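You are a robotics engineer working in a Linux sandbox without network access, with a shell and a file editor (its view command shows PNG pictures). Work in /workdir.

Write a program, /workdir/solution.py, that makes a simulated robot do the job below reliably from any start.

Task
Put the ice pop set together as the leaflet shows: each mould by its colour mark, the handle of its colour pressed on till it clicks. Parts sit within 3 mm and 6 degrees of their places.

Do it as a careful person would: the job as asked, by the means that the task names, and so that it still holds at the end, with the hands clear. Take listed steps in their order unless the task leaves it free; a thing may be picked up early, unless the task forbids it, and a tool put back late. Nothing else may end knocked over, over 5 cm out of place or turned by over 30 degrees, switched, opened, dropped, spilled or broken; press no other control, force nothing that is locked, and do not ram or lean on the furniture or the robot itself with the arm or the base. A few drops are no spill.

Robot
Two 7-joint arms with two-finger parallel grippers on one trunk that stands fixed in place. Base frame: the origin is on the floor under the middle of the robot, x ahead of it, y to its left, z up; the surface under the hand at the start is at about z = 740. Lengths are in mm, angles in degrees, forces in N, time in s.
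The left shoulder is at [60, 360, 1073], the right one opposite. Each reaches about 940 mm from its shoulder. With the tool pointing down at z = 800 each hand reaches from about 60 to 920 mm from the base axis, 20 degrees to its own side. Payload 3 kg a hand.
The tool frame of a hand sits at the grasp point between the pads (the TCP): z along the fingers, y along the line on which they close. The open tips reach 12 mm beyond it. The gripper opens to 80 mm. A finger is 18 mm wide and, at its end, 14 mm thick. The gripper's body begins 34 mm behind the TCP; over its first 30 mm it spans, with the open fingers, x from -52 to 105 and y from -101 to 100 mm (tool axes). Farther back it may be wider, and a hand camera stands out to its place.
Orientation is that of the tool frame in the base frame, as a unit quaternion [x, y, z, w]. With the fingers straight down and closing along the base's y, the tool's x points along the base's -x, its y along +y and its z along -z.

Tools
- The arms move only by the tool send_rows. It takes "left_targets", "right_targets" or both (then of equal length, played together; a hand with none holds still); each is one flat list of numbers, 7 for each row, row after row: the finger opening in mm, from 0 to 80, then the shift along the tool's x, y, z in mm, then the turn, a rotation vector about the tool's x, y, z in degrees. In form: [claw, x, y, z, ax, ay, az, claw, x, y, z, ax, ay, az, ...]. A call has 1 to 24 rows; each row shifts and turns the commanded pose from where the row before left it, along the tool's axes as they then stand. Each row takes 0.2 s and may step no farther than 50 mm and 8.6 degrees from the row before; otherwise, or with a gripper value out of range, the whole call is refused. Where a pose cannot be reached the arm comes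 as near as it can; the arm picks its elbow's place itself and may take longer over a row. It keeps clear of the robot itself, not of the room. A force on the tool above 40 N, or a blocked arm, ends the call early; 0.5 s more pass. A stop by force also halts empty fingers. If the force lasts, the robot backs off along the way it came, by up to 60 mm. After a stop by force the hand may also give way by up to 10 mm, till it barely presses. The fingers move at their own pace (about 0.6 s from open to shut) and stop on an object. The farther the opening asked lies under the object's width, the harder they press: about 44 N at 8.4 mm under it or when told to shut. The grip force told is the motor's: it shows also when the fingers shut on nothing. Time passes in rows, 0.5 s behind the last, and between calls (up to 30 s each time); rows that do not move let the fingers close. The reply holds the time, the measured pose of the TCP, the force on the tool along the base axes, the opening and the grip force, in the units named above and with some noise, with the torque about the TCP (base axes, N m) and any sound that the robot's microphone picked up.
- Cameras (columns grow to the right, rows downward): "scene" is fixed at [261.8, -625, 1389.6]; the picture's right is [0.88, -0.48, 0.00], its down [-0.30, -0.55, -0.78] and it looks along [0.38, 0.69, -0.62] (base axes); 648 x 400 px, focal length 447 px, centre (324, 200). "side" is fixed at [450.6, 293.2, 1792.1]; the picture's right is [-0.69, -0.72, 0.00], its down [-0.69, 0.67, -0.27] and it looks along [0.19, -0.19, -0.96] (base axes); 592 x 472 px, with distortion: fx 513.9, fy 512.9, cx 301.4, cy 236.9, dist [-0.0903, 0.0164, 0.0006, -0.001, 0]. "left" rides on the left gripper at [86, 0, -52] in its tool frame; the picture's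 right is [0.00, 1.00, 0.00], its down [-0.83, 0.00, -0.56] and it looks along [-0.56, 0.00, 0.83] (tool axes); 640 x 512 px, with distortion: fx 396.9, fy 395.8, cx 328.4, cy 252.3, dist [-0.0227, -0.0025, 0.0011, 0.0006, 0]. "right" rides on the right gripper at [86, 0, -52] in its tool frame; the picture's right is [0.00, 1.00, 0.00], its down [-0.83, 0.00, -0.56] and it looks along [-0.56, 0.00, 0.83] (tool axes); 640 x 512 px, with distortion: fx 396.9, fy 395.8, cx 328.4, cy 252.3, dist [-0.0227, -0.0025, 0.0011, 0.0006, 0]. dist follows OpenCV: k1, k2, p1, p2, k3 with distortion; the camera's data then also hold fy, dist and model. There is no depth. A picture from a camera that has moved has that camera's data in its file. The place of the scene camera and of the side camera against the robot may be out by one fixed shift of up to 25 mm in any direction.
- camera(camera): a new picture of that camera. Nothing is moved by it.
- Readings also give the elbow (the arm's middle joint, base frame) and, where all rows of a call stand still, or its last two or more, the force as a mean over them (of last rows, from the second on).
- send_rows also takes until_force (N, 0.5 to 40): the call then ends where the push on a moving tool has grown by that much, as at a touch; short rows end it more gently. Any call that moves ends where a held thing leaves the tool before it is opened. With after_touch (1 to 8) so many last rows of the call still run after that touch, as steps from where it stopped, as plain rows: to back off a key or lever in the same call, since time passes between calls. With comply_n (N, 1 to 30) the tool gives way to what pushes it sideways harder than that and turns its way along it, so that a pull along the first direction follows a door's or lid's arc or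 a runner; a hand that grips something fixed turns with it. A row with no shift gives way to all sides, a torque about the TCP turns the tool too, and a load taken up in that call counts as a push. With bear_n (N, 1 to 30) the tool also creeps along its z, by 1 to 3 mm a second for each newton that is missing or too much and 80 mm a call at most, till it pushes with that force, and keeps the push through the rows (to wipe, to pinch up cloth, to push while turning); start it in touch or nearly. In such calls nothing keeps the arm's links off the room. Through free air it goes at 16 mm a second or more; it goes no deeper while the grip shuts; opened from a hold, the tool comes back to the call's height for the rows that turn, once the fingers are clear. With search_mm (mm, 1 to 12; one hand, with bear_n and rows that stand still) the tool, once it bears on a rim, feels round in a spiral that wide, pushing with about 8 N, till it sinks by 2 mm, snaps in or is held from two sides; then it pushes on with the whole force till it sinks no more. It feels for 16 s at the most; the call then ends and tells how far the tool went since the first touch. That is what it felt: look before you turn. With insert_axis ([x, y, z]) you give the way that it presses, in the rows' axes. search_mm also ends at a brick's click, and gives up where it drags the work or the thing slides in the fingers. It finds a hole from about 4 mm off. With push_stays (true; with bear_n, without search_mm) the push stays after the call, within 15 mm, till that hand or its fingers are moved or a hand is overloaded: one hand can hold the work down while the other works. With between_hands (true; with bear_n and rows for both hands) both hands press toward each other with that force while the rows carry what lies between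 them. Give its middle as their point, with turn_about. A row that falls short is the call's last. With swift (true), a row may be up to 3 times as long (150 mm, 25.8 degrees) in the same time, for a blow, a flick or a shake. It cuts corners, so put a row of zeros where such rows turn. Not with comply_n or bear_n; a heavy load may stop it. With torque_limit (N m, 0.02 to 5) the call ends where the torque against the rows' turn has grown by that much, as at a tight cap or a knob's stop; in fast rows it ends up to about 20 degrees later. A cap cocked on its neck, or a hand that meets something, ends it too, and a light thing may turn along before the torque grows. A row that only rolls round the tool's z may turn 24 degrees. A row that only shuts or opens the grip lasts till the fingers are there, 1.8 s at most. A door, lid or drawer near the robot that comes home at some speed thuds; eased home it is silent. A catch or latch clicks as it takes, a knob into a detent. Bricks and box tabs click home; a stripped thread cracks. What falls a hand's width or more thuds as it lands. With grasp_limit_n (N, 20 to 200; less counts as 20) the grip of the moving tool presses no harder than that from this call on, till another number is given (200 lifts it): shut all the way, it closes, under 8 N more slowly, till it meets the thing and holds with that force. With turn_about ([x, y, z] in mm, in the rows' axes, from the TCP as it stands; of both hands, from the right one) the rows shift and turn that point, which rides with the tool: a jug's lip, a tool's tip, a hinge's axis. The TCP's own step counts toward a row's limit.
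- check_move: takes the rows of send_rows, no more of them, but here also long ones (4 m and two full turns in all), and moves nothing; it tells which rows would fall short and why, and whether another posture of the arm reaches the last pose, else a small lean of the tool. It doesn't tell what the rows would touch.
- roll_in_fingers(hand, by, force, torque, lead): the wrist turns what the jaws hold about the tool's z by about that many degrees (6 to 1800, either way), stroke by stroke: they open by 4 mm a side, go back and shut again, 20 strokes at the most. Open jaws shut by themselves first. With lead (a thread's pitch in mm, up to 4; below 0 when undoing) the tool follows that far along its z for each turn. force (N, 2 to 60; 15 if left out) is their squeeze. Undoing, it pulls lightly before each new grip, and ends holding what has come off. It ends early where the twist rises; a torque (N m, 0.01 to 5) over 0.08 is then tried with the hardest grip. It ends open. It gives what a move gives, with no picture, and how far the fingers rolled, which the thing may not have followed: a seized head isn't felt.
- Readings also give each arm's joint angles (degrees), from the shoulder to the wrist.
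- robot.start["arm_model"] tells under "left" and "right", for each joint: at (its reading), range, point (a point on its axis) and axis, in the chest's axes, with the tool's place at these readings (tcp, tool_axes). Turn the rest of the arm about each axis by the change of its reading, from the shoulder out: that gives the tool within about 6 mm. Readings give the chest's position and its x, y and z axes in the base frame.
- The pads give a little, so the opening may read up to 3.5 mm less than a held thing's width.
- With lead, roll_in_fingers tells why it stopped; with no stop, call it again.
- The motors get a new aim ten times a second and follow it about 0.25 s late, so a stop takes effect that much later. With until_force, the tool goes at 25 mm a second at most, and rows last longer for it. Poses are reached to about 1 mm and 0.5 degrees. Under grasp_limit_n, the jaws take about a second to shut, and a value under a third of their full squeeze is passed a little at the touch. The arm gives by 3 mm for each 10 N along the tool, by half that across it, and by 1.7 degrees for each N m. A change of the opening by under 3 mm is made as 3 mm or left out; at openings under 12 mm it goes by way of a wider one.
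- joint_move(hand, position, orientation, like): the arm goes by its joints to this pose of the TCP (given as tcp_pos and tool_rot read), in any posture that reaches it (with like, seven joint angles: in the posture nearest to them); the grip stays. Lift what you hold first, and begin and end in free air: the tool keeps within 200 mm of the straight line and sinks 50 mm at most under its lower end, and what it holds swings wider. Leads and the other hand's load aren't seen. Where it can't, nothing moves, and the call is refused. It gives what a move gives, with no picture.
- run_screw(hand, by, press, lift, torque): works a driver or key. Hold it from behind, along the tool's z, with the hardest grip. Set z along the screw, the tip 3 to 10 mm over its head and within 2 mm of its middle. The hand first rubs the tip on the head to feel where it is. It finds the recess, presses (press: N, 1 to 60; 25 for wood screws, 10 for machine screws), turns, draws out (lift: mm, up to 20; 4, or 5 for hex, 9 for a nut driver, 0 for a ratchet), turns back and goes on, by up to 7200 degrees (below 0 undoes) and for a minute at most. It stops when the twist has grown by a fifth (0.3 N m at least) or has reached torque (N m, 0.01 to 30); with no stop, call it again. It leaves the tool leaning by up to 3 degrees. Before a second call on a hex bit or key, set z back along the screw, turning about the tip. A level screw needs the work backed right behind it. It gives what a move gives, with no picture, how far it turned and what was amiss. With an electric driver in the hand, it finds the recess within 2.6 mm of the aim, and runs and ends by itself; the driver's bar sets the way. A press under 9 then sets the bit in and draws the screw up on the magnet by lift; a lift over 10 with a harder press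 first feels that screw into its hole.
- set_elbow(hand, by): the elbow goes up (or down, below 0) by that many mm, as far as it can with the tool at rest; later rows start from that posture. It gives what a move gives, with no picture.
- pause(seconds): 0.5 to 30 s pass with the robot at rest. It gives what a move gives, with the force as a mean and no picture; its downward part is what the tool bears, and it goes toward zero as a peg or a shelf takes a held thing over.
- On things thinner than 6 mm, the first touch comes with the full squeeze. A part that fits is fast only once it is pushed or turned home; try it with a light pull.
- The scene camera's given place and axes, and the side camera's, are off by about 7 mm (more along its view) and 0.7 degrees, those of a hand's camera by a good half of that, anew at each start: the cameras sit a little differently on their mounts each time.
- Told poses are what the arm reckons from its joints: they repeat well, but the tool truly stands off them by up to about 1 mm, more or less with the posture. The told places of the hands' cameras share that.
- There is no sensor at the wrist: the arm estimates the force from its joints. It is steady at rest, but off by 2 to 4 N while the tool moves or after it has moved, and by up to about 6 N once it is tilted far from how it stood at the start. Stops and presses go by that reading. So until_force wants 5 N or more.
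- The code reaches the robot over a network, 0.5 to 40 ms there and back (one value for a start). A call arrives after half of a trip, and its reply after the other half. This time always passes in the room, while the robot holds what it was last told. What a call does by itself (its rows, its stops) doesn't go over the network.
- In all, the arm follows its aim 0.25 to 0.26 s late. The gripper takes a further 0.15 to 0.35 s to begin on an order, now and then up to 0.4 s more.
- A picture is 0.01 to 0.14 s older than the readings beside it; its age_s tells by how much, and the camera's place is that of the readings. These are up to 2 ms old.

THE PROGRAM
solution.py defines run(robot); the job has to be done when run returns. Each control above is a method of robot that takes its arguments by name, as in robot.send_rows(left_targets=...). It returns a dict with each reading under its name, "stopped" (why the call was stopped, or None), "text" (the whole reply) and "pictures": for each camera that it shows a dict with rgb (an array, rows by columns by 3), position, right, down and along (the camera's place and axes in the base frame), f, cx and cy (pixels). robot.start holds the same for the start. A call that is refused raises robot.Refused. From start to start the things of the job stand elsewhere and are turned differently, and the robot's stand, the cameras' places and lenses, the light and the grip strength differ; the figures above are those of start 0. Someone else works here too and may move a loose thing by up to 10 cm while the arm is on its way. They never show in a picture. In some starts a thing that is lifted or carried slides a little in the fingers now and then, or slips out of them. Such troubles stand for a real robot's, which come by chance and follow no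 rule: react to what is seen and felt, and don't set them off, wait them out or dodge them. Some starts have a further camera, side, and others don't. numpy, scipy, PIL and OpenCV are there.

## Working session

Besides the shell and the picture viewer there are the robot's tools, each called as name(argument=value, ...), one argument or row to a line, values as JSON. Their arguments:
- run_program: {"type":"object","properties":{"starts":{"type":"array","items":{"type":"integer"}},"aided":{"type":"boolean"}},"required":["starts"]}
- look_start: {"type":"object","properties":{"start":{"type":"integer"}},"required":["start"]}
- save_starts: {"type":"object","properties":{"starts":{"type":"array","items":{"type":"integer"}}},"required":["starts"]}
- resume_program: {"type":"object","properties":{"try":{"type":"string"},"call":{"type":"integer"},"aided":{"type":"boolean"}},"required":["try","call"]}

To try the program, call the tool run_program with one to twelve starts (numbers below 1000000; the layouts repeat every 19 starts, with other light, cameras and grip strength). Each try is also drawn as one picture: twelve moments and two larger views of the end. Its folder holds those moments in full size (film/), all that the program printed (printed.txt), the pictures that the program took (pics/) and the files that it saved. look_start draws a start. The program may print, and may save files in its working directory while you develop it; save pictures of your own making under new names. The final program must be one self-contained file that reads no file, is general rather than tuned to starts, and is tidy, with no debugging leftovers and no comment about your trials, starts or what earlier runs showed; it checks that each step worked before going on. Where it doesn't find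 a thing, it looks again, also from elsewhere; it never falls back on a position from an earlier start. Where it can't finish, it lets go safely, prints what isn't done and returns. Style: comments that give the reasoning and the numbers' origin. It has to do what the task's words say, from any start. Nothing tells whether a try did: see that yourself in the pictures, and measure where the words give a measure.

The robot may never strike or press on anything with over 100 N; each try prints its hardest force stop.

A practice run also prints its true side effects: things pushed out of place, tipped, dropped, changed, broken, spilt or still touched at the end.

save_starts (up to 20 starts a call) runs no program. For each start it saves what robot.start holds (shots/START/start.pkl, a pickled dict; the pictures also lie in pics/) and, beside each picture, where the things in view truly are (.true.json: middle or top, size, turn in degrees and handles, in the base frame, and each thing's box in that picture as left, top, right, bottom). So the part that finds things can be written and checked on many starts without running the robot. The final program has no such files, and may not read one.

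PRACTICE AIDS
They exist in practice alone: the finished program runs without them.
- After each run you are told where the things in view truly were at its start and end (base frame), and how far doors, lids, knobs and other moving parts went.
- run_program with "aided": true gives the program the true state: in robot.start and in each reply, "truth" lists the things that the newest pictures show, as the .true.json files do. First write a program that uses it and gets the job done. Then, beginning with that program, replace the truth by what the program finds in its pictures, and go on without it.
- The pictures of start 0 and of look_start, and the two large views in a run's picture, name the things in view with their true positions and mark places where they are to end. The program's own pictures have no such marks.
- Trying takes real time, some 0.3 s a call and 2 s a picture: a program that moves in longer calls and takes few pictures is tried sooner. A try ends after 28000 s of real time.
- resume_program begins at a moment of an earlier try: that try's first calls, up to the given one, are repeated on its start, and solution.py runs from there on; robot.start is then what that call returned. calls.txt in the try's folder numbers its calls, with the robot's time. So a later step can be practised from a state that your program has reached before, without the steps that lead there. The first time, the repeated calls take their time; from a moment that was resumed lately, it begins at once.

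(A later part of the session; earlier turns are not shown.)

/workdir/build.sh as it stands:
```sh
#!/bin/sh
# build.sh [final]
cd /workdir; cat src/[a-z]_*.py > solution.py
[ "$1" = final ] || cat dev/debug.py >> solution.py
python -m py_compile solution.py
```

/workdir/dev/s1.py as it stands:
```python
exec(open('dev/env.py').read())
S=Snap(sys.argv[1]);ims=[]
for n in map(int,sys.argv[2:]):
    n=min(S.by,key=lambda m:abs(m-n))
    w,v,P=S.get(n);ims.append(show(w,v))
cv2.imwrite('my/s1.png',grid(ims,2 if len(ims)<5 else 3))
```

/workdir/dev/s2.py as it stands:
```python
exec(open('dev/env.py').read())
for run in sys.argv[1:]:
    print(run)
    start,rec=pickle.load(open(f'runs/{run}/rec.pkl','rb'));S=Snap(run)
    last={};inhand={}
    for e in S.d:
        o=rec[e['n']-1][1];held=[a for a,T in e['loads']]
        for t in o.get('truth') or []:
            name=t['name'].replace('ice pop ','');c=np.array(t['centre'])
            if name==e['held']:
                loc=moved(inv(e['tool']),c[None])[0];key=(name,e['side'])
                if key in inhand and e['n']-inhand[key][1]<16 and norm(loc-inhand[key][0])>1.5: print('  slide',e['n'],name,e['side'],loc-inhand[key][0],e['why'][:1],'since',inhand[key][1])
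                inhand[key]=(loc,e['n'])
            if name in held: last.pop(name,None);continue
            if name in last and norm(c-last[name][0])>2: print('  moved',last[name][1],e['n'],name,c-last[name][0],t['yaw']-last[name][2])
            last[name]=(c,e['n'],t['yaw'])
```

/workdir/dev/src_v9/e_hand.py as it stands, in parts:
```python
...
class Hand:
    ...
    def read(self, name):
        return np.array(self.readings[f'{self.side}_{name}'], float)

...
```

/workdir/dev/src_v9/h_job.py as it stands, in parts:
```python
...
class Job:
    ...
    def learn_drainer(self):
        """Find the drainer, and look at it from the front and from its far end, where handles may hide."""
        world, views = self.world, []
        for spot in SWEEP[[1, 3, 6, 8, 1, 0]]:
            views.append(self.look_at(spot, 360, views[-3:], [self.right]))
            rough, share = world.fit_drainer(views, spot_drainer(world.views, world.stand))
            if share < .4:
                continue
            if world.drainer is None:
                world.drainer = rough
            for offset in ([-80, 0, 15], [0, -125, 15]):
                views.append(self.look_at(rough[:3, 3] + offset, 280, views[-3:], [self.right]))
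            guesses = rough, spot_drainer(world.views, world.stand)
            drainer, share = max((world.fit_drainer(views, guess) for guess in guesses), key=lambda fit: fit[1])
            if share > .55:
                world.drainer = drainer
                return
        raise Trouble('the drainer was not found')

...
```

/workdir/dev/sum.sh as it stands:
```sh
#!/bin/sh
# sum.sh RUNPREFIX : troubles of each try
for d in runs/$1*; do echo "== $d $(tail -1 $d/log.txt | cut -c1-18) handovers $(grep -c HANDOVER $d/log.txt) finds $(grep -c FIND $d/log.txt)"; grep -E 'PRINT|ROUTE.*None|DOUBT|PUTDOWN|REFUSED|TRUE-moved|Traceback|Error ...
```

```bash
cd /workdir && python - <<'EOF'
def sub(f,old,new):
    s=open(f).read();assert s.count(old)==1,(f,old,s.count(old));open(f,'w').write(s.replace(old,new))
sub('src/h_job.py','''            if share < .4:
                continue
            if world.drainer is None:
                world.drainer = rough
''','''            if len(views) < 2 or share < .4:
                continue
            if world.unseen:
                world.drainer = rough
''')
sub('src/h_job.py','''            if share > .55:''','''            if share > .5:''')
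sub('src/h_job.py','SWEEP[[1, 3, 6, 8, 1, 0]]','SWEEP[[1, 6, 3, 8, 1, 0]]')
EOF
./build.sh; export OMP_NUM_THREADS=1; timeout 570 python dev/fake.py 008_start102 100:end | tail -3; grep -E "PRINT|Error|DOUBT|FAKE|FIND|FOLLOW|LEARN|Traceback|drainer share|PUTDOWN|rest" /tmp/fake/log.txt | head -30 | cut -c1-110;  rm -rf dev/src_v9; cp -r src dev/src_v9
```

```text
[  36   36.0   10] LEARN_DRAINER
[  39   39.0   11]       drainer share 0.48 [ 679.  -257.5]
[  42   42.0   13]       drainer share 0.67 [ 679.2 -262.5]
[  49   49.0   16]       drainer share 0.87 [ 679.3 -262.4]
[  49   49.0   16]       drainer share 0.86 [ 679.3 -262.4]
[  49   49.0   21]    rest yellow mould [591.3 273.8 758.6]   
[  49   49.0   22]    rest orange mould [682.4 448.3 758.5]   
[  49   49.0   24]    rest red mould [580.8 352.3 760. ]   
[  49   49.0   25]    rest purple mould [693.3 369.8 757.3]   
[  49   49.0   26]    rest blue mould [569.4 432.6 759.2]   
[  49   49.0   28]    rest green mould [704.5 290.3 756.9]   
[  49   49.0   30]    rest yellow handle [ 698.4 -137.5  803.1]   
[  49   49.0   31]    rest orange handle [ 614.2 -403.3  763.8]   
[  49   49.0   33]    rest red handle [ 731.7 -403.7  763.6]   
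[  49   49.0   34]    rest purple handle [ 643.2 -183.   804.4]   
[  49   49.0   36]    rest blue handle [ 713.2 -263.5  805.2]   
[  49   49.0   37]    rest green handle [ 581.  -263.4  762.5]   
[  77   77.0   46]    rest yellow mould [562.8  89.  793.1] done  off seat [ 0.1 -0.1  0.   0.1  0.1 -0. ]
[ 100   99.0   53] FAKE end
```

run_program(
  starts=[108,110,111,112,113,114,115,116,117,118,119,120],
  aided=true,
)

```text
start 108: the program ran to its end; ended at 814 s after 477 calls; force stops 0; side effects: none; picture: runs/010_start108/film.png
truly, at the start (base frame, mm): ice pop stand middle [696.0, 120.0, 775.0], turned -22.0 degrees; red ice pop mould middle [606.0, 427.0, 758.0], turned -108.0 degrees; orange ice pop mould middle [739.0, 468.0, 758.0], turned -108.0 degrees; yellow ice pop mould middle [581.0, 351.0, 758.0], turned -108.0 degrees; green ice pop mould middle [689.0, 316.0, 758.0], turned -108.0 degrees; blue ice pop mould middle [631.0, 503.0, 758.0], turned -108.0 degrees; purple ice pop mould middle [714.0, 392.0, 758.0], turned -108.0 degrees; red ice pop handle middle [713.0, -292.0, 803.0], turned -90.0 degrees; orange ice pop handle middle [655.0, -359.0, 762.0], turned 95.0 degrees; yellow ice pop handle middle [713.0, -132.0, 803.0], turned -90.0 degrees; green ice pop handle middle [643.0, -212.0, 803.0], turned -90.0 degrees; blue ice pop handle middle [713.0, -212.0, 803.0], turned -90.0 degrees; purple ice pop handle middle [591.0, -81.0, 759.0], turned -163.0 degrees; handle drainer middle [678.0, -212.0, 773.0], turned -90.0 degrees; mould tray middle [660.0, 410.0, 747.0], turned -108.0 degrees; pop leaflet middle [944.0, 36.0, 873.0], turned -91.0 degrees
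truly, at the end (base frame, mm): ice pop stand middle [697.0, 121.0, 775.0], turned -22.0 degrees; red ice pop mould middle [642.0, 175.0, 793.0], turned -23.0 degrees; orange ice pop mould middle [709.0, 148.0, 793.0], turned -22.0 degrees; yellow ice pop mould middle [775.0, 120.0, 793.0], turned 158.0 degrees; green ice pop mould middle [619.0, 120.0, 793.0], turned 158.0 degrees; blue ice pop mould middle [687.0, 94.0, 793.0], turned 158.0 degrees; purple ice pop mould middle [752.0, 67.0, 793.0], turned 158.0 degrees; red ice pop handle middle [642.0, 175.0, 829.0], turned -23.0 degrees; orange ice pop handle middle [709.0, 148.0, 829.0], turned -22.0 degrees; yellow ice pop handle middle [775.0, 120.0, 829.0], turned -23.0 degrees; green ice pop handle middle [619.0, 120.0, 829.0], turned -22.0 degrees; blue ice pop handle middle [687.0, 94.0, 829.0], turned -22.0 degrees; purple ice pop handle middle [752.0, 67.0, 829.0], turned -22.0 degrees; mould tray middle [660.0, 410.0, 747.0], turned -108.0 degrees; handle drainer middle [678.0, -212.0, 773.0], turned -90.0 degrees
All moulds are in and all handles clicked on.

start 110: the program ran to its end; ended at 735 s after 438 calls; force stops 0; side effects: none; picture: runs/010_start110/film.png
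truly, at the start (base frame, mm): ice pop stand middle [678.0, 66.0, 775.0], turned -171.0 degrees; red ice pop mould middle [600.0, 343.0, 758.0], turned -80.0 degrees; orange ice pop mould middle [699.0, 441.0, 758.0], turned -80.0 degrees; yellow ice pop mould middle [613.0, 264.0, 758.0], turned -80.0 degrees; green ice pop mould middle [726.0, 284.0, 758.0], turned -80.0 degrees; blue ice pop mould middle [586.0, 422.0, 758.0], turned -80.0 degrees; purple ice pop mould middle [712.0, 362.0, 758.0], turned -80.0 degrees; red ice pop handle middle [765.0, -321.0, 803.0], turned -80.0 degrees; orange ice pop handle middle [696.0, -333.0, 803.0], turned -80.0 degrees; yellow ice pop handle middle [738.0, -163.0, 803.0], turned -80.0 degrees; green ice pop handle middle [639.0, -257.0, 764.0], turned 127.0 degrees; blue ice pop handle middle [752.0, -242.0, 803.0], turned -80.0 degrees; purple ice pop handle middle [654.0, -128.0, 801.0], turned 56.0 degrees; handle drainer middle [717.0, -248.0, 773.0], turned -80.0 degrees; mould tray middle [656.0, 353.0, 747.0], turned -80.0 degrees; pop leaflet middle [955.0, -3.0, 873.0], turned -94.0 degrees
truly, at the end (base frame, mm): ice pop stand middle [677.0, 66.0, 775.0], turned -170.0 degrees; red ice pop mould middle [753.0, 50.0, 793.0], turned 10.0 degrees; orange ice pop mould middle [681.0, 38.0, 793.0], turned 10.0 degrees; yellow ice pop mould middle [610.0, 25.0, 793.0], turned -170.0 degrees; green ice pop mould middle [742.0, 106.0, 793.0], turned 10.0 degrees; blue ice pop mould middle [671.0, 95.0, 793.0], turned 10.0 degrees; purple ice pop mould middle [601.0, 81.0, 793.0], turned 10.0 degrees; red ice pop handle middle [753.0, 50.0, 829.0], turned 10.0 degrees; orange ice pop handle middle [681.0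, 38.0, 829.0], turned 10.0 degrees; yellow ice pop handle middle [610.0, 25.0, 829.0], turned -170.0 degrees; green ice pop handle middle [742.0, 106.0, 829.0], turned 9.0 degrees; blue ice pop handle middle [671.0, 95.0, 829.0], turned 10.0 degrees; purple ice pop handle middle [601.0, 81.0, 829.0], turned 10.0 degrees; mould tray middle [656.0, 353.0, 747.0], turned -80.0 degrees; handle drainer middle [717.0, -248.0, 773.0], turned -80.0 degrees
All moulds are in and all handles clicked on.

start 111: the program ran to its end; ended at 796 s after 486 calls; force stops 0; side effects: none; picture: runs/010_start111/film.png
truly, at the start (base frame, mm): ice pop stand middle [647.0, -58.0, 775.0], turned 19.0 degrees; red ice pop mould middle [568.0, 333.0, 758.0], turned -89.0 degrees; orange ice pop mould middle [680.0, 416.0, 758.0], turned -89.0 degrees; yellow ice pop mould middle [570.0, 253.0, 758.0], turned -89.0 degrees; green ice pop mould middle [684.0, 256.0, 758.0], turned -89.0 degrees; blue ice pop mould middle [566.0, 413.0, 758.0], turned -89.0 degrees; purple ice pop mould middle [682.0, 336.0, 758.0], turned -89.0 degrees; red ice pop handle middle [727.0, -378.0, 803.0], turned -83.0 degrees; orange ice pop handle middle [597.0, -409.0, 762.0], turned -177.0 degrees; yellow ice pop handle middle [708.0, -219.0, 803.0], turned -83.0 degrees; green ice pop handle middle [648.0, -307.0, 803.0], turned -83.0 degrees; blue ice pop handle middle [717.0, -299.0, 803.0], turned -83.0 degrees; purple ice pop handle middle [574.0, -202.0, 759.0], turned -65.0 degrees; mould tray middle [625.0, 335.0, 747.0], turned -89.0 degrees; handle drainer middle [683.0, -303.0, 773.0], turned -83.0 degrees; pop leaflet middle [916.0, -45.0, 873.0], turned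 -87.0 degrees
truly, at the end (base frame, mm): ice pop stand middle [648.0, -58.0, 775.0], turned 19.0 degrees; red ice pop mould middle [571.0, -54.0, 793.0], turned 19.0 degrees; orange ice pop mould middle [637.0, -31.0, 793.0], turned 19.0 degrees; yellow ice pop mould middle [707.0, -8.0, 793.0], turned -161.0 degrees; green ice pop mould middle [589.0, -110.0, 793.0], turned 19.0 degrees; blue ice pop mould middle [658.0, -86.0, 793.0], turned 19.0 degrees; purple ice pop mould middle [725.0, -62.0, 793.0], turned 18.0 degrees; red ice pop handle middle [571.0, -54.0, 829.0], turned -160.0 degrees; orange ice pop handle middle [637.0, -31.0, 829.0], turned -161.0 degrees; yellow ice pop handle middle [707.0, -8.0, 829.0], turned -162.0 degrees; green ice pop handle middle [589.0, -110.0, 829.0], turned 19.0 degrees; blue ice pop handle middle [658.0, -86.0, 829.0], turned 19.0 degrees; purple ice pop handle middle [725.0, -62.0, 829.0], turned 19.0 degrees; mould tray middle [625.0, 335.0, 747.0], turned -89.0 degrees; handle drainer middle [683.0, -303.0, 773.0], turned -83.0 degrees
All moulds are in and all handles clicked on.

start 112: the program ran to its end; ended at 878 s after 532 calls; force stops 0; side effects: none; picture: runs/010_start112/film.png
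truly, at the start (base frame, mm): ice pop stand middle [641.0, 100.0, 775.0], turned -172.0 degrees; red ice pop mould middle [589.0, 394.0, 758.0], turned -98.0 degrees; orange ice pop mould middle [714.0, 457.0, 758.0], turned -98.0 degrees; yellow ice pop mould middle [578.0, 315.0, 758.0], turned -98.0 degrees; green ice pop mould middle [691.0, 298.0, 758.0], turned -98.0 degrees; blue ice pop mould middle [601.0, 473.0, 758.0], turned -98.0 degrees; purple ice pop mould middle [702.0, 377.0, 758.0], turned -98.0 degrees; red ice pop handle middle [818.0, -324.0, 759.0], turned 79.0 degrees; orange ice pop handle middle [662.0, -338.0, 759.0], turned -105.0 degrees; yellow ice pop handle middle [750.0, -109.0, 803.0], turned -81.0 degrees; green ice pop handle middle [643.0, -252.0, 762.0], turned -141.0 degrees; blue ice pop handle middle [762.0, -188.0, 803.0], turned -81.0 degrees; purple ice pop handle middle [653.0, -55.0, 759.0], turned -59.0 degrees; mould tray middle [645.0, 386.0, 747.0], turned -98.0 degrees; handle drainer middle [728.0, -193.0, 773.0], turned -81.0 degrees
truly, at the end (base frame, mm): ice pop stand middle [642.0, 99.0, 775.0], turned -172.0 degrees; red ice pop mould middle [718.0, 80.0, 793.0], turned 9.0 degrees; orange ice pop mould middle [646.0, 71.0, 793.0], turned 9.0 degrees; yellow ice pop mould middle [574.0, 59.0, 793.0], turned -172.0 degrees; green ice pop mould middle [708.0, 137.0, 793.0], turned 8.0 degrees; blue ice pop mould middle [638.0, 127.0, 793.0], turned 8.0 degrees; purple ice pop mould middle [567.0, 117.0, 793.0], turned 8.0 degrees; red ice pop handle middle [718.0, 80.0, 829.0], turned -171.0 degrees; orange ice pop handle middle [646.0, 71.0, 829.0], turned -172.0 degrees; yellow ice pop handle middle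 [574.0, 59.0, 829.0], turned -172.0 degrees; green ice pop handle middle [708.0, 137.0, 829.0], turned 8.0 degrees; blue ice pop handle middle [638.0, 127.0, 829.0], turned 9.0 degrees; purple ice pop handle middle [567.0, 117.0, 829.0], turned -172.0 degrees; mould tray middle [645.0, 386.0, 747.0], turned -98.0 degrees
All moulds are in and all handles clicked on.

start 113: the program ran to its end; ended at 793 s after 475 calls; force stops 0; side effects: none; picture: runs/010_start113/film.png
truly, at the start (base frame, mm): ice pop stand middle [666.0, 94.0, 775.0], turned -132.0 degrees; red ice pop mould middle [585.0, 393.0, 758.0], turned -74.0 degrees; orange ice pop mould middle [673.0, 501.0, 758.0], turned -74.0 degrees; yellow ice pop mould middle [607.0, 316.0, 758.0], turned -74.0 degrees; green ice pop mould middle [717.0, 348.0, 758.0], turned -74.0 degrees; blue ice pop mould middle [563.0, 470.0, 758.0], turned -74.0 degrees; purple ice pop mould middle [695.0, 424.0, 758.0], turned -74.0 degrees; red ice pop handle middle [735.0, -278.0, 803.0], turned -75.0 degrees; orange ice pop handle middle [624.0, -326.0, 763.0], turned 173.0 degrees; yellow ice pop handle middle [695.0, -123.0, 803.0], turned -75.0 degrees; green ice pop handle middle [647.0, -218.0, 803.0], turned -75.0 degrees; blue ice pop handle middle [715.0, -200.0, 803.0], turned -75.0 degrees; purple ice pop handle middle [590.0, -167.0, 759.0], turned -75.0 degrees; handle drainer middle [681.0, -209.0, 773.0], turned -75.0 degrees; mould tray middle [640.0, 409.0, 747.0], turned -74.0 degrees
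truly, at the end (base frame, mm): ice pop stand middle [667.0, 94.0, 775.0], turned -132.0 degrees; red ice pop mould middle [736.0, 129.0, 793.0], turned 48.0 degrees; orange ice pop mould middle [689.0, 75.0, 793.0], turned 49.0 degrees; yellow ice pop mould middle [640.0, 21.0, 793.0], turned -132.0 degrees; green ice pop mould middle [692.0, 167.0, 793.0], turned 49.0 degrees; blue ice pop mould middle [644.0, 113.0, 793.0], turned 48.0 degrees; purple ice pop mould middle [597.0, 59.0, 793.0], turned 48.0 degrees; red ice pop handle middle [736.0, 129.0, 829.0], turned -131.0 degrees; orange ice pop handle middle [689.0, 75.0, 829.0], turned -131.0 degrees; yellow ice pop handle middle [640.0, 21.0, 829.0], turned -132.0 degrees; green ice pop handle middle [692.0, 167.0, 829.0], turned -131.0 degrees; blue ice pop handle middle [644.0, 113.0, 829.0], turned -131.0 degrees; purple ice pop handle middle [597.0, 59.0, 829.0], turned 49.0 degrees; mould tray middle [640.0, 409.0, 747.0], turned -74.0 degrees; handle drainer middle [681.0, -209.0, 773.0], turned -75.0 degrees
All moulds are in and all handles clicked on.

start 114: the program ran to its end; ended at 950 s after 573 calls; force stops 0; side effects: none; picture: runs/010_start114/film.png
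truly, at the start (base frame, mm): ice pop stand middle [696.0, 73.0, 775.0], turned 73.0 degrees; red ice pop mould middle [623.0, 376.0, 758.0], turned -79.0 degrees; orange ice pop mould middle [720.0, 476.0, 758.0], turned -79.0 degrees; yellow ice pop mould middle [637.0, 298.0, 758.0], turned -79.0 degrees; green ice pop mould middle [749.0, 319.0, 758.0], turned -79.0 degrees; blue ice pop mould middle [608.0, 455.0, 758.0], turned -79.0 degrees; purple ice pop mould middle [735.0, 397.0, 758.0], turned -79.0 degrees; red ice pop handle middle [713.0, -292.0, 803.0], turned -90.0 degrees; orange ice pop handle middle [598.0, -345.0, 759.0], turned -107.0 degrees; yellow ice pop handle middle [713.0, -132.0, 803.0], turned -90.0 degrees; green ice pop handle middle [643.0, -212.0, 803.0], turned -90.0 degrees; blue ice pop handle middle [713.0, -212.0, 803.0], turned -90.0 degrees; purple ice pop handle middle [609.0, -125.0, 763.0], turned -159.0 degrees; handle drainer middle [678.0, -212.0, 773.0], turned -90.0 degrees; mould tray middle [678.0, 387.0, 747.0], turned -79.0 degrees
truly, at the end (base frame, mm): ice pop stand middle [697.0, 73.0, 775.0], turned 73.0 degrees; red ice pop mould middle [648.0, 12.0, 793.0], turned 72.0 degrees; orange ice pop mould middle [670.0, 82.0, 793.0], turned 74.0 degrees; yellow ice pop mould middle [691.0, 151.0, 793.0], turned 73.0 degrees; green ice pop mould middle [704.0, -4.0, 793.0], turned 73.0 degrees; blue ice pop mould middle [725.0, 65.0, 793.0], turned 73.0 degrees; purple ice pop mould middle [745.0, 134.0, 793.0], turned 72.0 degrees; red ice pop handle middle [648.0, 12.0, 829.0], turned -107.0 degrees; orange ice pop handle middle [670.0, 82.0, 829.0], turned 73.0 degrees; yellow ice pop handle middle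 [691.0, 151.0, 829.0], turned -108.0 degrees; green ice pop handle middle [704.0, -4.0, 829.0], turned -107.0 degrees; blue ice pop handle middle [725.0, 65.0, 829.0], turned -108.0 degrees; purple ice pop handle middle [745.0, 134.0, 829.0], turned 72.0 degrees; mould tray middle [678.0, 387.0, 747.0], turned -79.0 degrees; handle drainer middle [678.0, -212.0, 773.0], turned -90.0 degrees
All moulds are in and all handles clicked on.

start 115: the program ran to its end; ended at 789 s after 476 calls; force stops 0; side effects: none; picture: runs/010_start115/film.png
truly, at the start (base frame, mm): ice pop stand middle [666.0, 49.0, 775.0], turned -179.0 degrees; red ice pop mould middle [605.0, 358.0, 758.0], turned -99.0 degrees; orange ice pop mould middle [730.0, 419.0, 758.0], turned -99.0 degrees; yellow ice pop mould middle [592.0, 279.0, 758.0], turned -99.0 degrees; green ice pop mould middle [704.0, 261.0, 758.0], turned -99.0 degrees; blue ice pop mould middle [617.0, 437.0, 758.0], turned -99.0 degrees; purple ice pop mould middle [717.0, 340.0, 758.0], turned -99.0 degrees; red ice pop handle middle [727.0, -285.0, 803.0], turned -85.0 degrees; orange ice pop handle middle [608.0, -336.0, 762.0], turned -129.0 degrees; yellow ice pop handle middle [713.0, -125.0, 803.0], turned -85.0 degrees; green ice pop handle middle [650.0, -211.0, 803.0], turned -85.0 degrees; blue ice pop handle middle [720.0, -205.0, 803.0], turned -85.0 degrees; purple ice pop handle middle [590.0, -101.0, 759.0], turned -139.0 degrees; handle drainer middle [685.0, -208.0, 773.0], turned -85.0 degrees; mould tray middle [660.0, 349.0, 747.0], turned -99.0 degrees
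truly, at the end (base frame, mm): ice pop stand middle [667.0, 49.0, 775.0], turned -179.0 degrees; red ice pop mould middle [739.0, 21.0, 793.0], turned 2.0 degrees; orange ice pop mould middle [668.0, 19.0, 793.0], turned 1.0 degrees; yellow ice pop mould middle [595.0, 18.0, 793.0], turned -179.0 degrees; green ice pop mould middle [738.0, 79.0, 793.0], turned 1.0 degrees; blue ice pop mould middle [666.0, 77.0, 793.0], turned 2.0 degrees; purple ice pop mould middle [593.0, 76.0, 793.0], turned 1.0 degrees; red ice pop handle middle [739.0, 21.0, 829.0], turned -179.0 degrees; orange ice pop handle middle [668.0, 19.0, 829.0], turned -179.0 degrees; yellow ice pop handle middle [595.0, 18.0, 829.0], turned -179.0 degrees; green ice pop handle middle [738.0, 79.0, 829.0], turned -179.0 degrees; blue ice pop handle middle [666.0, 77.0, 829.0], turned 1.0 degrees; purple ice pop handle middle [593.0, 76.0, 829.0], turned 1.0 degrees; mould tray middle [661.0, 349.0, 747.0], turned -99.0 degrees; handle drainer middle [683.0, -208.0, 773.0], turned -85.0 degrees
All moulds are in and all handles clicked on.

start 116: the program ran to its end; ended at 823 s after 506 calls; force stops 0; side effects: none; picture: runs/010_start116/film.png
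truly, at the start (base frame, mm): ice pop stand middle [639.0, 99.0, 775.0], turned -177.0 degrees; red ice pop mould middle [638.0, 368.0, 758.0], turned -70.0 degrees; orange ice pop mould middle [718.0, 482.0, 758.0], turned -70.0 degrees; yellow ice pop mould middle [664.0, 293.0, 758.0], turned -70.0 degrees; green ice pop mould middle [772.0, 331.0, 758.0], turned -70.0 degrees; blue ice pop mould middle [611.0, 444.0, 758.0], turned -70.0 degrees; purple ice pop mould middle [745.0, 406.0, 758.0], turned -70.0 degrees; red ice pop handle middle [704.0, -314.0, 803.0], turned -99.0 degrees; orange ice pop handle middle [635.0, -303.0, 803.0], turned -99.0 degrees; yellow ice pop handle middle [730.0, -156.0, 803.0], turned -99.0 degrees; green ice pop handle middle [578.0, -260.0, 759.0], turned -38.0 degrees; blue ice pop handle middle [717.0, -235.0, 803.0], turned -99.0 degrees; purple ice pop handle middle [614.0, -149.0, 763.0], turned -151.0 degrees; handle drainer middle [682.0, -229.0, 773.0], turned -99.0 degrees; mould tray middle [691.0, 387.0, 747.0], turned -70.0 degrees
truly, at the end (base frame, mm): ice pop stand middle [637.0, 97.0, 775.0], turned -176.0 degrees; red ice pop mould middle [711.0, 72.0, 793.0], turned 4.0 degrees; orange ice pop mould middle [639.0, 68.0, 793.0], turned 4.0 degrees; yellow ice pop mould middle [567.0, 63.0, 793.0], turned -176.0 degrees; green ice pop mould middle [707.0, 130.0, 793.0], turned 4.0 degrees; blue ice pop mould middle [635.0, 125.0, 793.0], turned 4.0 degrees; purple ice pop mould middle [563.0, 121.0, 793.0], turned 4.0 degrees; red ice pop handle middle [711.0, 72.0, 829.0], turned -176.0 degrees; orange ice pop handle middle [639.0, 68.0, 829.0], turned -176.0 degrees; yellow ice pop handle middle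 [567.0, 63.0, 829.0], turned -177.0 degrees; green ice pop handle middle [707.0, 130.0, 829.0], turned 5.0 degrees; blue ice pop handle middle [635.0, 125.0, 829.0], turned -176.0 degrees; purple ice pop handle middle [563.0, 121.0, 829.0], turned -176.0 degrees; handle drainer middle [668.0, -238.0, 773.0], turned -94.0 degrees; mould tray middle [691.0, 387.0, 747.0], turned -70.0 degrees
All moulds are in and all handles clicked on.

start 117: the program ran to its end; ended at 826 s after 496 calls; force stops 0; side effects: none; picture: runs/010_start117/film.png
truly, at the start (base frame, mm): ice pop stand middle [663.0, 93.0, 775.0], turned 166.0 degrees; red ice pop mould middle [571.0, 421.0, 758.0], turned -82.0 degrees; orange ice pop mould middle [673.0, 515.0, 758.0], turned -82.0 degrees; yellow ice pop mould middle [582.0, 341.0, 758.0], turned -82.0 degrees; green ice pop mould middle [695.0, 357.0, 758.0], turned -82.0 degrees; blue ice pop mould middle [560.0, 500.0, 758.0], turned -82.0 degrees; purple ice pop mould middle [684.0, 436.0, 758.0], turned -82.0 degrees; red ice pop handle middle [735.0, -359.0, 759.0], turned 111.0 degrees; orange ice pop handle middle [648.0, -294.0, 803.0], turned -87.0 degrees; yellow ice pop handle middle [711.0, -131.0, 803.0], turned -87.0 degrees; green ice pop handle middle [581.0, -245.0, 759.0], turned -56.0 degrees; blue ice pop handle middle [714.0, -211.0, 803.0], turned -87.0 degrees; purple ice pop handle middle [583.0, -97.0, 762.0], turned 124.0 degrees; mould tray middle [627.0, 428.0, 747.0], turned -82.0 degrees; handle drainer middle [679.0, -212.0, 773.0], turned -87.0 degrees
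truly, at the end (base frame, mm): ice pop stand middle [664.0, 93.0, 775.0], turned 166.0 degrees; red ice pop mould middle [727.0, 48.0, 793.0], turned -14.0 degrees; orange ice pop mould middle [656.0, 64.0, 793.0], turned -14.0 degrees; yellow ice pop mould middle [587.0, 81.0, 793.0], turned 166.0 degrees; green ice pop mould middle [741.0, 103.0, 793.0], turned -14.0 degrees; blue ice pop mould middle [671.0, 121.0, 793.0], turned -14.0 degrees; purple ice pop mould middle [601.0, 138.0, 793.0], turned -14.0 degrees; red ice pop handle middle [727.0, 48.0, 829.0], turned -14.0 degrees; orange ice pop handle middle [656.0, 64.0, 829.0], turned -14.0 degrees; yellow ice pop handle middle [587.0, 81.0, 829.0], turned -14.0 degrees; green ice pop handle middle [741.0, 103.0, 829.0], turned -14.0 degrees; blue ice pop handle middle [671.0, 121.0, 829.0], turned -14.0 degrees; purple ice pop handle middle [601.0, 138.0, 829.0], turned -14.0 degrees; mould tray middle [627.0, 428.0, 747.0], turned -82.0 degrees; handle drainer middle [680.0, -213.0, 773.0], turned -87.0 degrees
All moulds are in and all handles clicked on.

start 118: the program ran to its end; ended at 902 s after 547 calls; force stops 0; side effects: none; picture: runs/010_start118/film.png
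truly, at the start (base frame, mm): ice pop stand middle [701.0, 111.0, 775.0], turned 66.0 degrees; red ice pop mould middle [661.0, 418.0, 758.0], turned -101.0 degrees; orange ice pop mould middle [788.0, 476.0, 758.0], turned -101.0 degrees; yellow ice pop mould middle [646.0, 340.0, 758.0], turned -101.0 degrees; green ice pop mould middle [758.0, 318.0, 758.0], turned -101.0 degrees; blue ice pop mould middle [676.0, 497.0, 758.0], turned -101.0 degrees; purple ice pop mould middle [773.0, 397.0, 758.0], turned -101.0 degrees; red ice pop handle middle [736.0, -327.0, 759.0], turned 93.0 degrees; orange ice pop handle middle [673.0, -255.0, 764.0], turned 165.0 degrees; yellow ice pop handle middle [811.0, -109.0, 803.0], turned -101.0 degrees; green ice pop handle middle [728.0, -175.0, 803.0], turned -101.0 degrees; blue ice pop handle middle [796.0, -188.0, 803.0], turned -101.0 degrees; purple ice pop handle middle [668.0, -152.0, 762.0], turned -3.0 degrees; mould tray middle [716.0, 408.0, 747.0], turned -101.0 degrees; handle drainer middle [762.0, -181.0, 773.0], turned -101.0 degrees
truly, at the end (base frame, mm): ice pop stand middle [701.0, 111.0, 775.0], turned 66.0 degrees; red ice pop mould middle [645.0, 57.0, 793.0], turned -115.0 degrees; orange ice pop mould middle [674.0, 122.0, 793.0], turned -114.0 degrees; yellow ice pop mould middle [705.0, 189.0, 793.0], turned 66.0 degrees; green ice pop mould middle [698.0, 33.0, 793.0], turned -114.0 degrees; blue ice pop mould middle [728.0, 99.0, 793.0], turned 66.0 degrees; purple ice pop mould middle [758.0, 164.0, 793.0], turned 66.0 degrees; red ice pop handle middle [645.0, 57.0, 829.0], turned 66.0 degrees; orange ice pop handle middle [674.0, 122.0, 829.0], turned 65.0 degrees; yellow ice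 pop handle middle [705.0, 189.0, 829.0], turned -114.0 degrees; green ice pop handle middle [698.0, 33.0, 829.0], turned -115.0 degrees; blue ice pop handle middle [728.0, 99.0, 829.0], turned -115.0 degrees; purple ice pop handle middle [758.0, 164.0, 829.0], turned 65.0 degrees; mould tray middle [716.0, 408.0, 747.0], turned -101.0 degrees
All moulds are in and all handles clicked on.

start 119: the program ran to its end; ended at 824 s after 507 calls; force stops 0; side effects: none; picture: runs/010_start119/film.png
truly, at the start (base frame, mm): ice pop stand middle [709.0, 100.0, 775.0], turned -151.0 degrees; red ice pop mould middle [629.0, 369.0, 758.0], turned -93.0 degrees; orange ice pop mould middle [748.0, 442.0, 758.0], turned -93.0 degrees; yellow ice pop mould middle [625.0, 289.0, 758.0], turned -93.0 degrees; green ice pop mould middle [738.0, 282.0, 758.0], turned -93.0 degrees; blue ice pop mould middle [634.0, 449.0, 758.0], turned -93.0 degrees; purple ice pop mould middle [743.0, 362.0, 758.0], turned -93.0 degrees; red ice pop handle middle [723.0, -360.0, 762.0], turned -113.0 degrees; orange ice pop handle middle [648.0, -269.0, 759.0], turned -125.0 degrees; yellow ice pop handle middle [787.0, -139.0, 803.0], turned -96.0 degrees; green ice pop handle middle [709.0, -211.0, 803.0], turned -96.0 degrees; blue ice pop handle middle [778.0, -219.0, 803.0], turned -96.0 degrees; purple ice pop handle middle [668.0, -136.0, 759.0], turned -112.0 degrees; mould tray middle [686.0, 366.0, 747.0], turned -93.0 degrees; handle drainer middle [744.0, -215.0, 773.0], turned -96.0 degrees
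truly, at the end (base frame, mm): ice pop stand middle [710.0, 100.0, 775.0], turned -151.0 degrees; red ice pop mould middle [786.0, 109.0, 793.0], turned 29.0 degrees; orange ice pop mould middle [724.0, 76.0, 793.0], turned 29.0 degrees; yellow ice pop mould middle [660.0, 39.0, 793.0], turned 29.0 degrees; green ice pop mould middle [758.0, 160.0, 793.0], turned 29.0 degrees; blue ice pop mould middle [695.0, 125.0, 793.0], turned 29.0 degrees; purple ice pop mould middle [634.0, 90.0, 793.0], turned 29.0 degrees; red ice pop handle middle [786.0, 109.0, 829.0], turned -151.0 degrees; orange ice pop handle middle [724.0, 76.0, 829.0], turned 29.0 degrees; yellow ice pop handle middle [660.0, 39.0, 829.0], turned -150.0 degrees; green ice pop handle middle [758.0, 160.0, 829.0], turned 29.0 degrees; blue ice pop handle middle [695.0, 125.0, 829.0], turned -151.0 degrees; purple ice pop handle middle [634.0, 90.0, 829.0], turned -151.0 degrees; mould tray middle [686.0, 366.0, 747.0], turned -93.0 degrees
All moulds are in and all handles clicked on.

start 120: the program ran to its end; ended at 844 s after 506 calls; force stops 0; side effects: none; picture: runs/010_start120/film.png
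truly, at the start (base frame, mm): ice pop stand middle [691.0, 131.0, 775.0], turned 24.0 degrees; red ice pop mould middle [637.0, 406.0, 758.0], turned -96.0 degrees; orange ice pop mould middle [759.0, 474.0, 758.0], turned -96.0 degrees; yellow ice pop mould middle [629.0, 327.0, 758.0], turned -96.0 degrees; green ice pop mould middle [742.0, 314.0, 758.0], turned -96.0 degrees; blue ice pop mould middle [646.0, 486.0, 758.0], turned -96.0 degrees; purple ice pop mould middle [751.0, 394.0, 758.0], turned -96.0 degrees; red ice pop handle middle [811.0, -385.0, 769.0], turned -74.0 degrees; orange ice pop handle middle [633.0, -259.0, 761.0], turned 45.0 degrees; yellow ice pop handle middle [768.0, -138.0, 803.0], turned -91.0 degrees; green ice pop handle middle [696.0, -216.0, 803.0], turned -91.0 degrees; blue ice pop handle middle [766.0, -218.0, 803.0], turned -91.0 degrees; purple ice pop handle middle [651.0, -85.0, 759.0], turned -81.0 degrees; mould tray middle [694.0, 400.0, 747.0], turned -96.0 degrees
truly, at the end (base frame, mm): ice pop stand middle [692.0, 131.0, 775.0], turned 24.0 degrees; red ice pop mould middle [614.0, 127.0, 793.0], turned 24.0 degrees; orange ice pop mould middle [680.0, 158.0, 793.0], turned 24.0 degrees; yellow ice pop mould middle [745.0, 187.0, 793.0], turned 24.0 degrees; green ice pop mould middle [639.0, 75.0, 793.0], turned 25.0 degrees; blue ice pop mould middle [704.0, 105.0, 793.0], turned 24.0 degrees; purple ice pop mould middle [769.0, 133.0, 793.0], turned 24.0 degrees; red ice pop handle middle [614.0, 127.0, 829.0], turned 24.0 degrees; orange ice pop handle middle [680.0, 158.0, 829.0], turned 24.0 degrees; yellow ice pop handle middle [745.0, 187.0, 829.0], turned -156.0 degrees; green ice pop handle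 middle [639.0, 75.0, 829.0], turned -155.0 degrees; blue ice pop handle middle [704.0, 105.0, 829.0], turned -157.0 degrees; purple ice pop handle middle [769.0, 133.0, 829.0], turned -156.0 degrees; mould tray middle [694.0, 400.0, 747.0], turned -96.0 degrees; handle drainer middle [731.0, -217.0, 773.0], turned -91.0 degrees
All moulds are in and all handles clicked on.
```

```bash
cd /workdir; dev/sum.sh 010 16; OMP_NUM_THREADS=1 python dev/s2.py $(ls runs | grep 010) 2>&1 | grep -v slide | head -60
```

```text
== runs/010_start108 [ 477  813.8 1176] handovers 3 finds 0
[ 477] PRINT All moulds are in and all handles clicked on.
== runs/010_start110 [ 438  735.3 1083] handovers 1 finds 0
[ 438] PRINT All moulds are in and all handles clicked on.
== runs/010_start111 [ 486  795.8 1171] handovers 3 finds 0
[ 486] PRINT All moulds are in and all handles clicked on.
== runs/010_start112 [ 532  877.9 1257] handovers 6 finds 0
[ 156]       travel off right [-11.7   0.   11.6  -0.1  -1.8   0.6   1.4] [ 0.1 -0.5 -0.2  0.2 -0.1 -0.1]
[ 309] TRUE-moved handle drainer [728.0, -193.0, 773.0] [728.0, -191.0, 773.0] -81.0 -81.0
[ 310] TRUE-moved handle drainer [728.0, -191.0, 773.0] [727.0, -189.0, 773.0] -81.0 -81.0
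[ 532] PRINT All moulds are in and all handles clicked on.
== runs/010_start113 [ 475  793.2 1146] handovers 2 finds 0
[ 411] the blue handle has slid in the right hand.
[ 475] PRINT All moulds are in and all handles clicked on.
== runs/010_start114 [ 573  950.2 1275] handovers 5 finds 1
[  46] no camera gets there.
[ 175] the red mould slipped out of the left hand.
[ 344]       travel off right [  3.1   0.6  -5.4  -0.2 -11.5   0.1  12.1] [-0.3  0.1 -0.  -0.   0.1  0.2]
[ 459] the purple handle has slid in the right hand.
[ 573] PRINT All moulds are in and all handles clicked on.
== runs/010_start115 [ 476  788.7 1157] handovers 3 finds 0
[ 149]       travel off right [-10.8   0.3  10.9  -0.1  -0.9   0.6   0.7] [ 0.1 -0.   0.4  0.1 -0.   0.1]
[ 476] PRINT All moulds are in and all handles clicked on.
== runs/010_start116 [ 506  822.9 1191] handovers 5 finds 0
[ 148]       travel off right [-11.1   0.2  11.2  -0.2  -0.5   0.6   0.1] [ 0.   0.2 -0.2 -0.1  0.2  0. ]
[ 417] TRUE-moved handle drainer [682.0, -229.0, 773.0] [679.0, -230.0, 785.0] -99.0 -100.0
[ 418] TRUE-moved handle drainer [679.0, -230.0, 785.0] [666.0, -229.0, 803.0] -100.0 -102.0
[ 420] TRUE-moved handle drainer [666.0, -229.0, 803.0] [668.0, -238.0, 773.0] -102.0 -94.0
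[ 428] the green handle has slid in the right hand.
[ 438]       travel off left [ 0.2  0.4 -1.6 -1.4 -9.7  0.4  8.5] [-0.1  0.1  0.4  0.  -0.1  0.1]
[ 506] PRINT All moulds are in and all handles clicked on.
== runs/010_start117 [ 496  825.8 1176] handovers 3 finds 0
[  78] the yellow mould did not go home.
[ 496] PRINT All moulds are in and all handles clicked on.
== runs/010_start118 [ 547  902.2 1255] handovers 7 finds 0
[ 547] PRINT All moulds are in and all handles clicked on.
== runs/010_start119 [ 507  823.6 1204] handovers 4 finds 0
[ 132] the red mould did not go home.
[ 507] PRINT All moulds are in and all handles clicked on.
== runs/010_start120 [ 506  844.3 1219] handovers 4 finds 1
[  59] things are not where they were near the yellow mould.
[ 506] PRINT All moulds are in and all handles clicked on.
010_start108
010_start110
010_start111
010_start112
  moved 307 312 blue handle [-1.  3.  0.] 0.0
  moved 307 312 purple handle [-2.  3.  0.] 2.0
  moved 307 312 handle drainer [-1.  4.  0.] 0.0
  moved 340 349 red mould [ 2. -1.  0.] 1.0
010_start113
010_start114
  moved 171 178 red mould [-7.  0.  0.] -1.0
010_start115
  moved 316 325 red mould [ 1. -2.  0.] 1.0
010_start116
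  moved 396 405 stand [-2. -1.  0.] 0.0
  moved 396 405 red mould [-2. -1.  0.] 1.0
  moved 396 405 orange mould [-2. -1.  0.] 0.0
  moved 396 405 blue mould [-2. -2.  0.] 0.0
  moved 396 405 purple mould [-2. -2.  0.] 1.0
  moved 396 405 red handle [-2. -1.  0.] 1.0
  moved 396 405 orange handle [-2. -1.  0.] 0.0
  moved 396 405 purple handle [-2. -2.  0.] 1.0
  moved 414 419 handle drainer [-16.   0.  30.] -3.0
  moved 419 427 handle drainer [  2.  -9. -30.] 8.0
010_start117
010_start118
  moved 318 327 yellow mould [2. 1. 0.] 1.0
010_start119
010_start120
```

```bash
cd /workdir && sed -n '/^\[ 40[5-9]/,/^\[ 429/p' runs/010_start116/log.txt | cut -c1-190 | tail -22; grep "rest green handle" runs/010_start116/log.txt | head -2; grep "drainer share" runs/010_start116/log.txt; echo; sed -n '/^\[ 29[0-9]/,/^\[ 313/p' runs/010_start112/log.txt | cut -c1-190 | tail -9; echo; sed -n '/^\[  3[0-9]/,/^\[  5[0-9]/p' runs/010_start114/log.txt | cut -c1-150 | tail -12; echo; grep -B9 -A9 "did not go" runs/010_start117/log.txt | cut -c1-220; echo; grep -B9 -A9 "did not go" runs/010_start119/log.txt | cut -c1-220; echo;  grep -B4 -A9 "things are not" runs/010_start120/log.txt | cut -c1-190;  OMP_NUM_THREADS=1 python dev/s1.py 010_start116 414 419 427
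```

```text
[ 461  754.5 1133]    grasp True left change [-0.3 -0.5  0.6  0.3 -0.4  0.5] TRUE-err [-0.4 -2.1  0.6] tilt 72/72
[ 464  758.9 1136]    grip True opening 23.2 of 23 force 25.1 at [-0.4  0.1 -0.5 -0.   0.  -0.2] F [ 1.9 -3.1 -0.6]
[ 467  761.7 1139]       photo right
[ 467  761.7 1139]       fit handle views 1 score 0.97 moved 0.2
[ 467  761.7 1139]    held right TRUE-err [-0.7 -2.4  0.6] tilt 72/72
[ 467  761.7 1139] PLACE green handle right w23 p[ 0.  0. 35.] lean30 gap 0
[ 475  775.0 1152]    watch (array([ 513. ,  267.9, 1017. ]), [0.79, -0.5, -0.36], 'along jaws -0.75')
[ 478  779.4 1156]       photo right
[ 479  779.4 1157]       photo left
[ 479  779.4 1158]       stand share 0.89 [-1.7 -1.1 -0.   0.  -0.1  0.4] TRUE-err [ 0.3 -1.5]
[ 479  779.4 1159]       fit handle views 2 score 0.91 moved 3.0
[ 479  779.4 1159]    grasp True right change [-1.   0.3  1.1  0.7 -0.4  1.5] TRUE-err [0.1 0.1 0.6] tilt 0/0
[ 482  792.0 1169]    .. send_rows ['right_targets'] stopped: stopped in row 23 (right hand): the force on the tool changed by as much as ['heard: snap'] [-1.1, -0.4, -0.9] [1.2, -2.1, 4.0]
[ 484  794.4 1172]    press True [ 0.2 -0.5 -0.1  0.2 -0.3 -0.4]
[ 488  799.7 1175]       photo right
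[ 489  799.7 1176]       photo left
[ 489  799.7 1176]       fit handle views 2 score 0.98 moved 1.3
[ 489  799.7 1176]    rest green handle [707.  129.5 829.8] done TRUE-err [ 0.  -0.5  0.8] tilt 1/0 off seat [ 0.2 -0.4  0.5 -0.3 -0.6  0.6]
[ 496  809.0 1182]       photo left
[ 503  817.5 1188]       photo right
[ 506  822.9 1191] PRINT All moulds are in and all handles clicked on.
[ 506  822.9 1191] END
[  50   66.9  255]    rest green handle [ 577.6 -261.4  759. ]  TRUE-err [-0.4 -1.4 -0. ] tilt 106/106 
[ 489  799.7 1176]    rest green handle [707.  129.5 829.8] done TRUE-err [ 0.  -0.5  0.8] tilt 1/0 off seat [ 0.2 -0.4  0.5 -0.3 -0.6  0.6]
[  39   52.1   93]       drainer share 0.60 [ 682.8 -230.8]
[  43   57.9  106]       drainer share 0.70 [ 682.7 -230. ]
[  50   66.9  129]       drainer share 0.99 [ 682.4 -229.9]
[  50   66.9  130]       drainer share 0.98 [ 682.4 -229.9]

[ 515  856.2 1241]    press True [ 0.5 -0.6  0.5  0.3 -0.4 -0.2]
[ 519  861.8 1245]       photo left
[ 520  861.8 1246]       photo right
[ 520  861.8 1246]       fit handle views 2 score 0.97 moved 1.2
[ 520  861.8 1246]    rest green handle [708.1 136.9 829.2] done TRUE-err [ 0.1 -0.1  0.2] tilt 0/0 off seat [-0.7 -0.2 -0.5 -0.1 -0.2  0.3]
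[ 526  870.0 1251]       photo left
[ 529  873.2 1255]       photo left
[ 532  877.9 1257] PRINT All moulds are in and all handles clicked on.
[ 532  877.9 1257] END

[  34   46.9   81]       photo right
[  34   46.9   82]       stand share 0.97 [ 0.2 -1.7 -0.   0.1 -0.   0. ] TRUE-err [1.5 1.9]
[  34   46.9   82]    camera error [4.13, 0.78, -0.84, 0.07, -0.47, 0.01]
[  34   46.9   82]       stand share 0.94 [ 0.1 -0.1  0.   0.  -0.  -0. ] TRUE-err [0.7 2.1]
[  34   46.9   82] LEARN_DRAINER
[  37   50.3   87]       photo right
[  37   50.3   94]       drainer share 0.41 [966.6  77.1]
[  41   56.4   99]       photo right
[  41   56.4  103]       drainer share 0.41 [966.6  77.1]
[  46   64.3  110]       photo right
[  46   64.3  112] PRINT Trouble: no camera gets there.
[  55   79.5  125]       photo left

[  64  118.3  282]    held left TRUE-err [ 0.5 -0.  -0.3] tilt 84/84
[  64  118.3  283] PLACE yellow mould left w46 p[ 0. 14. 38.] lean75 gap 14
[  68  125.2  295]    watch (array([ 803.6, -160.9,  943.7]), [-0.68, 0.72, -0.17], 'along jaws -0.83')
[  73  132.2  303]       photo left
[  74  132.2  306]       photo right
[  74  132.2  307]       stand share 0.94 [-0.  -0.1  0.1  0.   0.   0.1] TRUE-err [0.9 0.9]
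[  74  132.2  312]       fit mould views 2 score 0.88 moved 5.3
[  74  132.2  312]    grasp True left change [-0.  -1.3 -0.8  1.3  2.7  1.4] TRUE-err [-1.6  2.6  1. ] tilt 3/1
[  76  137.7  316]    .. send_rows ['left_targets'] stopped: stopped in row 13 (left hand): the force on the tool changed by as much as  [] [-2.4, -0.8, 2.5] [-2.4, -1.2, -0.8]
[  78  140.7  320] PRINT Trouble: the yellow mould did not go home.
[  78  140.7  320] PLACE yellow mould left w46 p[-1. 13. 37.] lean72 gap 14
[  84  148.2  332]    watch (array([ 803.5, -161. ,  943.7]), [-0.68, 0.72, -0.17], 'along jaws -0.84')
[  89  155.4  339]       photo left
[  90  155.4  340]       photo right
[  90  155.4  341]       stand share 0.93 [-0.1  0.6  0.1  0.   0.   0.1] TRUE-err [0.8 0.3]
[  90  155.4  341]       fit mould views 2 score 0.91 moved 4.8
[  90  155.4  341]    grasp True left change [-0.1 -0.   0.8 -1.  -3.3 -1.6] TRUE-err [-0.8  1.3 -0.1] tilt 4/4
[  96  166.1  350]       photo left
[  97  166.1  351]       photo right

[ 120  207.1  422]    held left TRUE-err [ 0.3  2.2 -2.1] tilt 84/84
[ 120  207.1  422] PLACE red mould left w46 p[ 0. 14. 38.] lean75 gap 26
[ 124  212.8  428]    watch (array([623.1, -53.1, 985.7]), [0.65, 0.65, -0.4], 'along jaws -0.88')
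[ 127  216.8  434]       photo left
[ 128  216.8  435]       photo right
[ 128  216.8  435]       stand share 0.96 [ 0.4 -0.3  0.   0.  -0.   0. ] TRUE-err [1.5 1.5]
[ 128  216.8  437]       fit mould views 2 score 0.81 moved 3.3
[ 128  216.8  437]    grasp True left change [-1.3  0.1 -2.2 -1.1  3.5 -0.1] TRUE-err [ 0.8 -1.4  0.2] tilt 4/1
[ 130  222.2  442]    .. send_rows ['left_targets'] stopped: stopped in row 13 (left hand): the force on the tool changed by as much as  [] [0.0, 1.3, 6.0] [0.4, -1.5, 0.0]
[ 132  225.2  445] PRINT Trouble: the red mould did not go home.
[ 132  225.2  445] PLACE red mould left w45 p[ 0. 11. 38.] lean71 gap 20
[ 136  229.8  454]    watch (array([650.3, -84.7, 973.4]), [0.5, 0.79, -0.36], 'along jaws -0.83')
[ 139  233.8  459]       photo left
[ 140  233.8  461]       photo right
[ 140  233.8  461]       stand share 0.96 [-0.2  0.3  0.1 -0.  -0.  -0. ] TRUE-err [1.2 1.6]
[ 140  233.8  462]       fit mould views 2 score 0.86 moved 5.6
[ 140  233.8  462]    grasp True left change [ 0.7 -0.3  0.5  1.2 -3.9  1.5] TRUE-err [ 1.1  1.6 -0.2] tilt 4/5
[ 146  245.3  472]       photo left
[ 147  245.3  473]       photo right

[  52   73.3  185]    rest green handle [ 695.7 -215.6  804.2]  TRUE-err [-0.3  0.4  1.2] tilt 0/0 
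[  52   73.3  225] PICK yellow mould left w46 p[ -0. -11.  37.] lean75 skew 32 cost 4.4 out [ 0.  0. 55.]
[  59  111.3  243]       photo left
[  59  111.3  243]       fit mould views 1 score 0.63 moved 4.4
[  59  111.3  243] PRINT Trouble: things are not where they were near the yellow mould.
[  59  111.3  243] FIND yellow mould [629.2 325.7 759.6]
[  62  115.0  249]       photo left
[  65  118.3  256]       photo left
[  65  118.3  257]       fit mould views 2 score 0.88 moved 2.0
[  65  118.3  260]       fit mould views 2 score 0.98 moved 8.5
[  65  118.3  260]    rest yellow mould [629.7 326.4 757.5]  TRUE-err [ 0.7 -0.6 -0.5] tilt 84/84 
[  65  118.3  284] PICK yellow mould left w46 p[ 0. 14. 38.] lean75 skew 0 cost 0.9 out [ 0.  0. 55.]
[  70  128.9  290]       photo left
[  70  128.9  290]       fit mould views 1 score 1.00 moved 1.9
```

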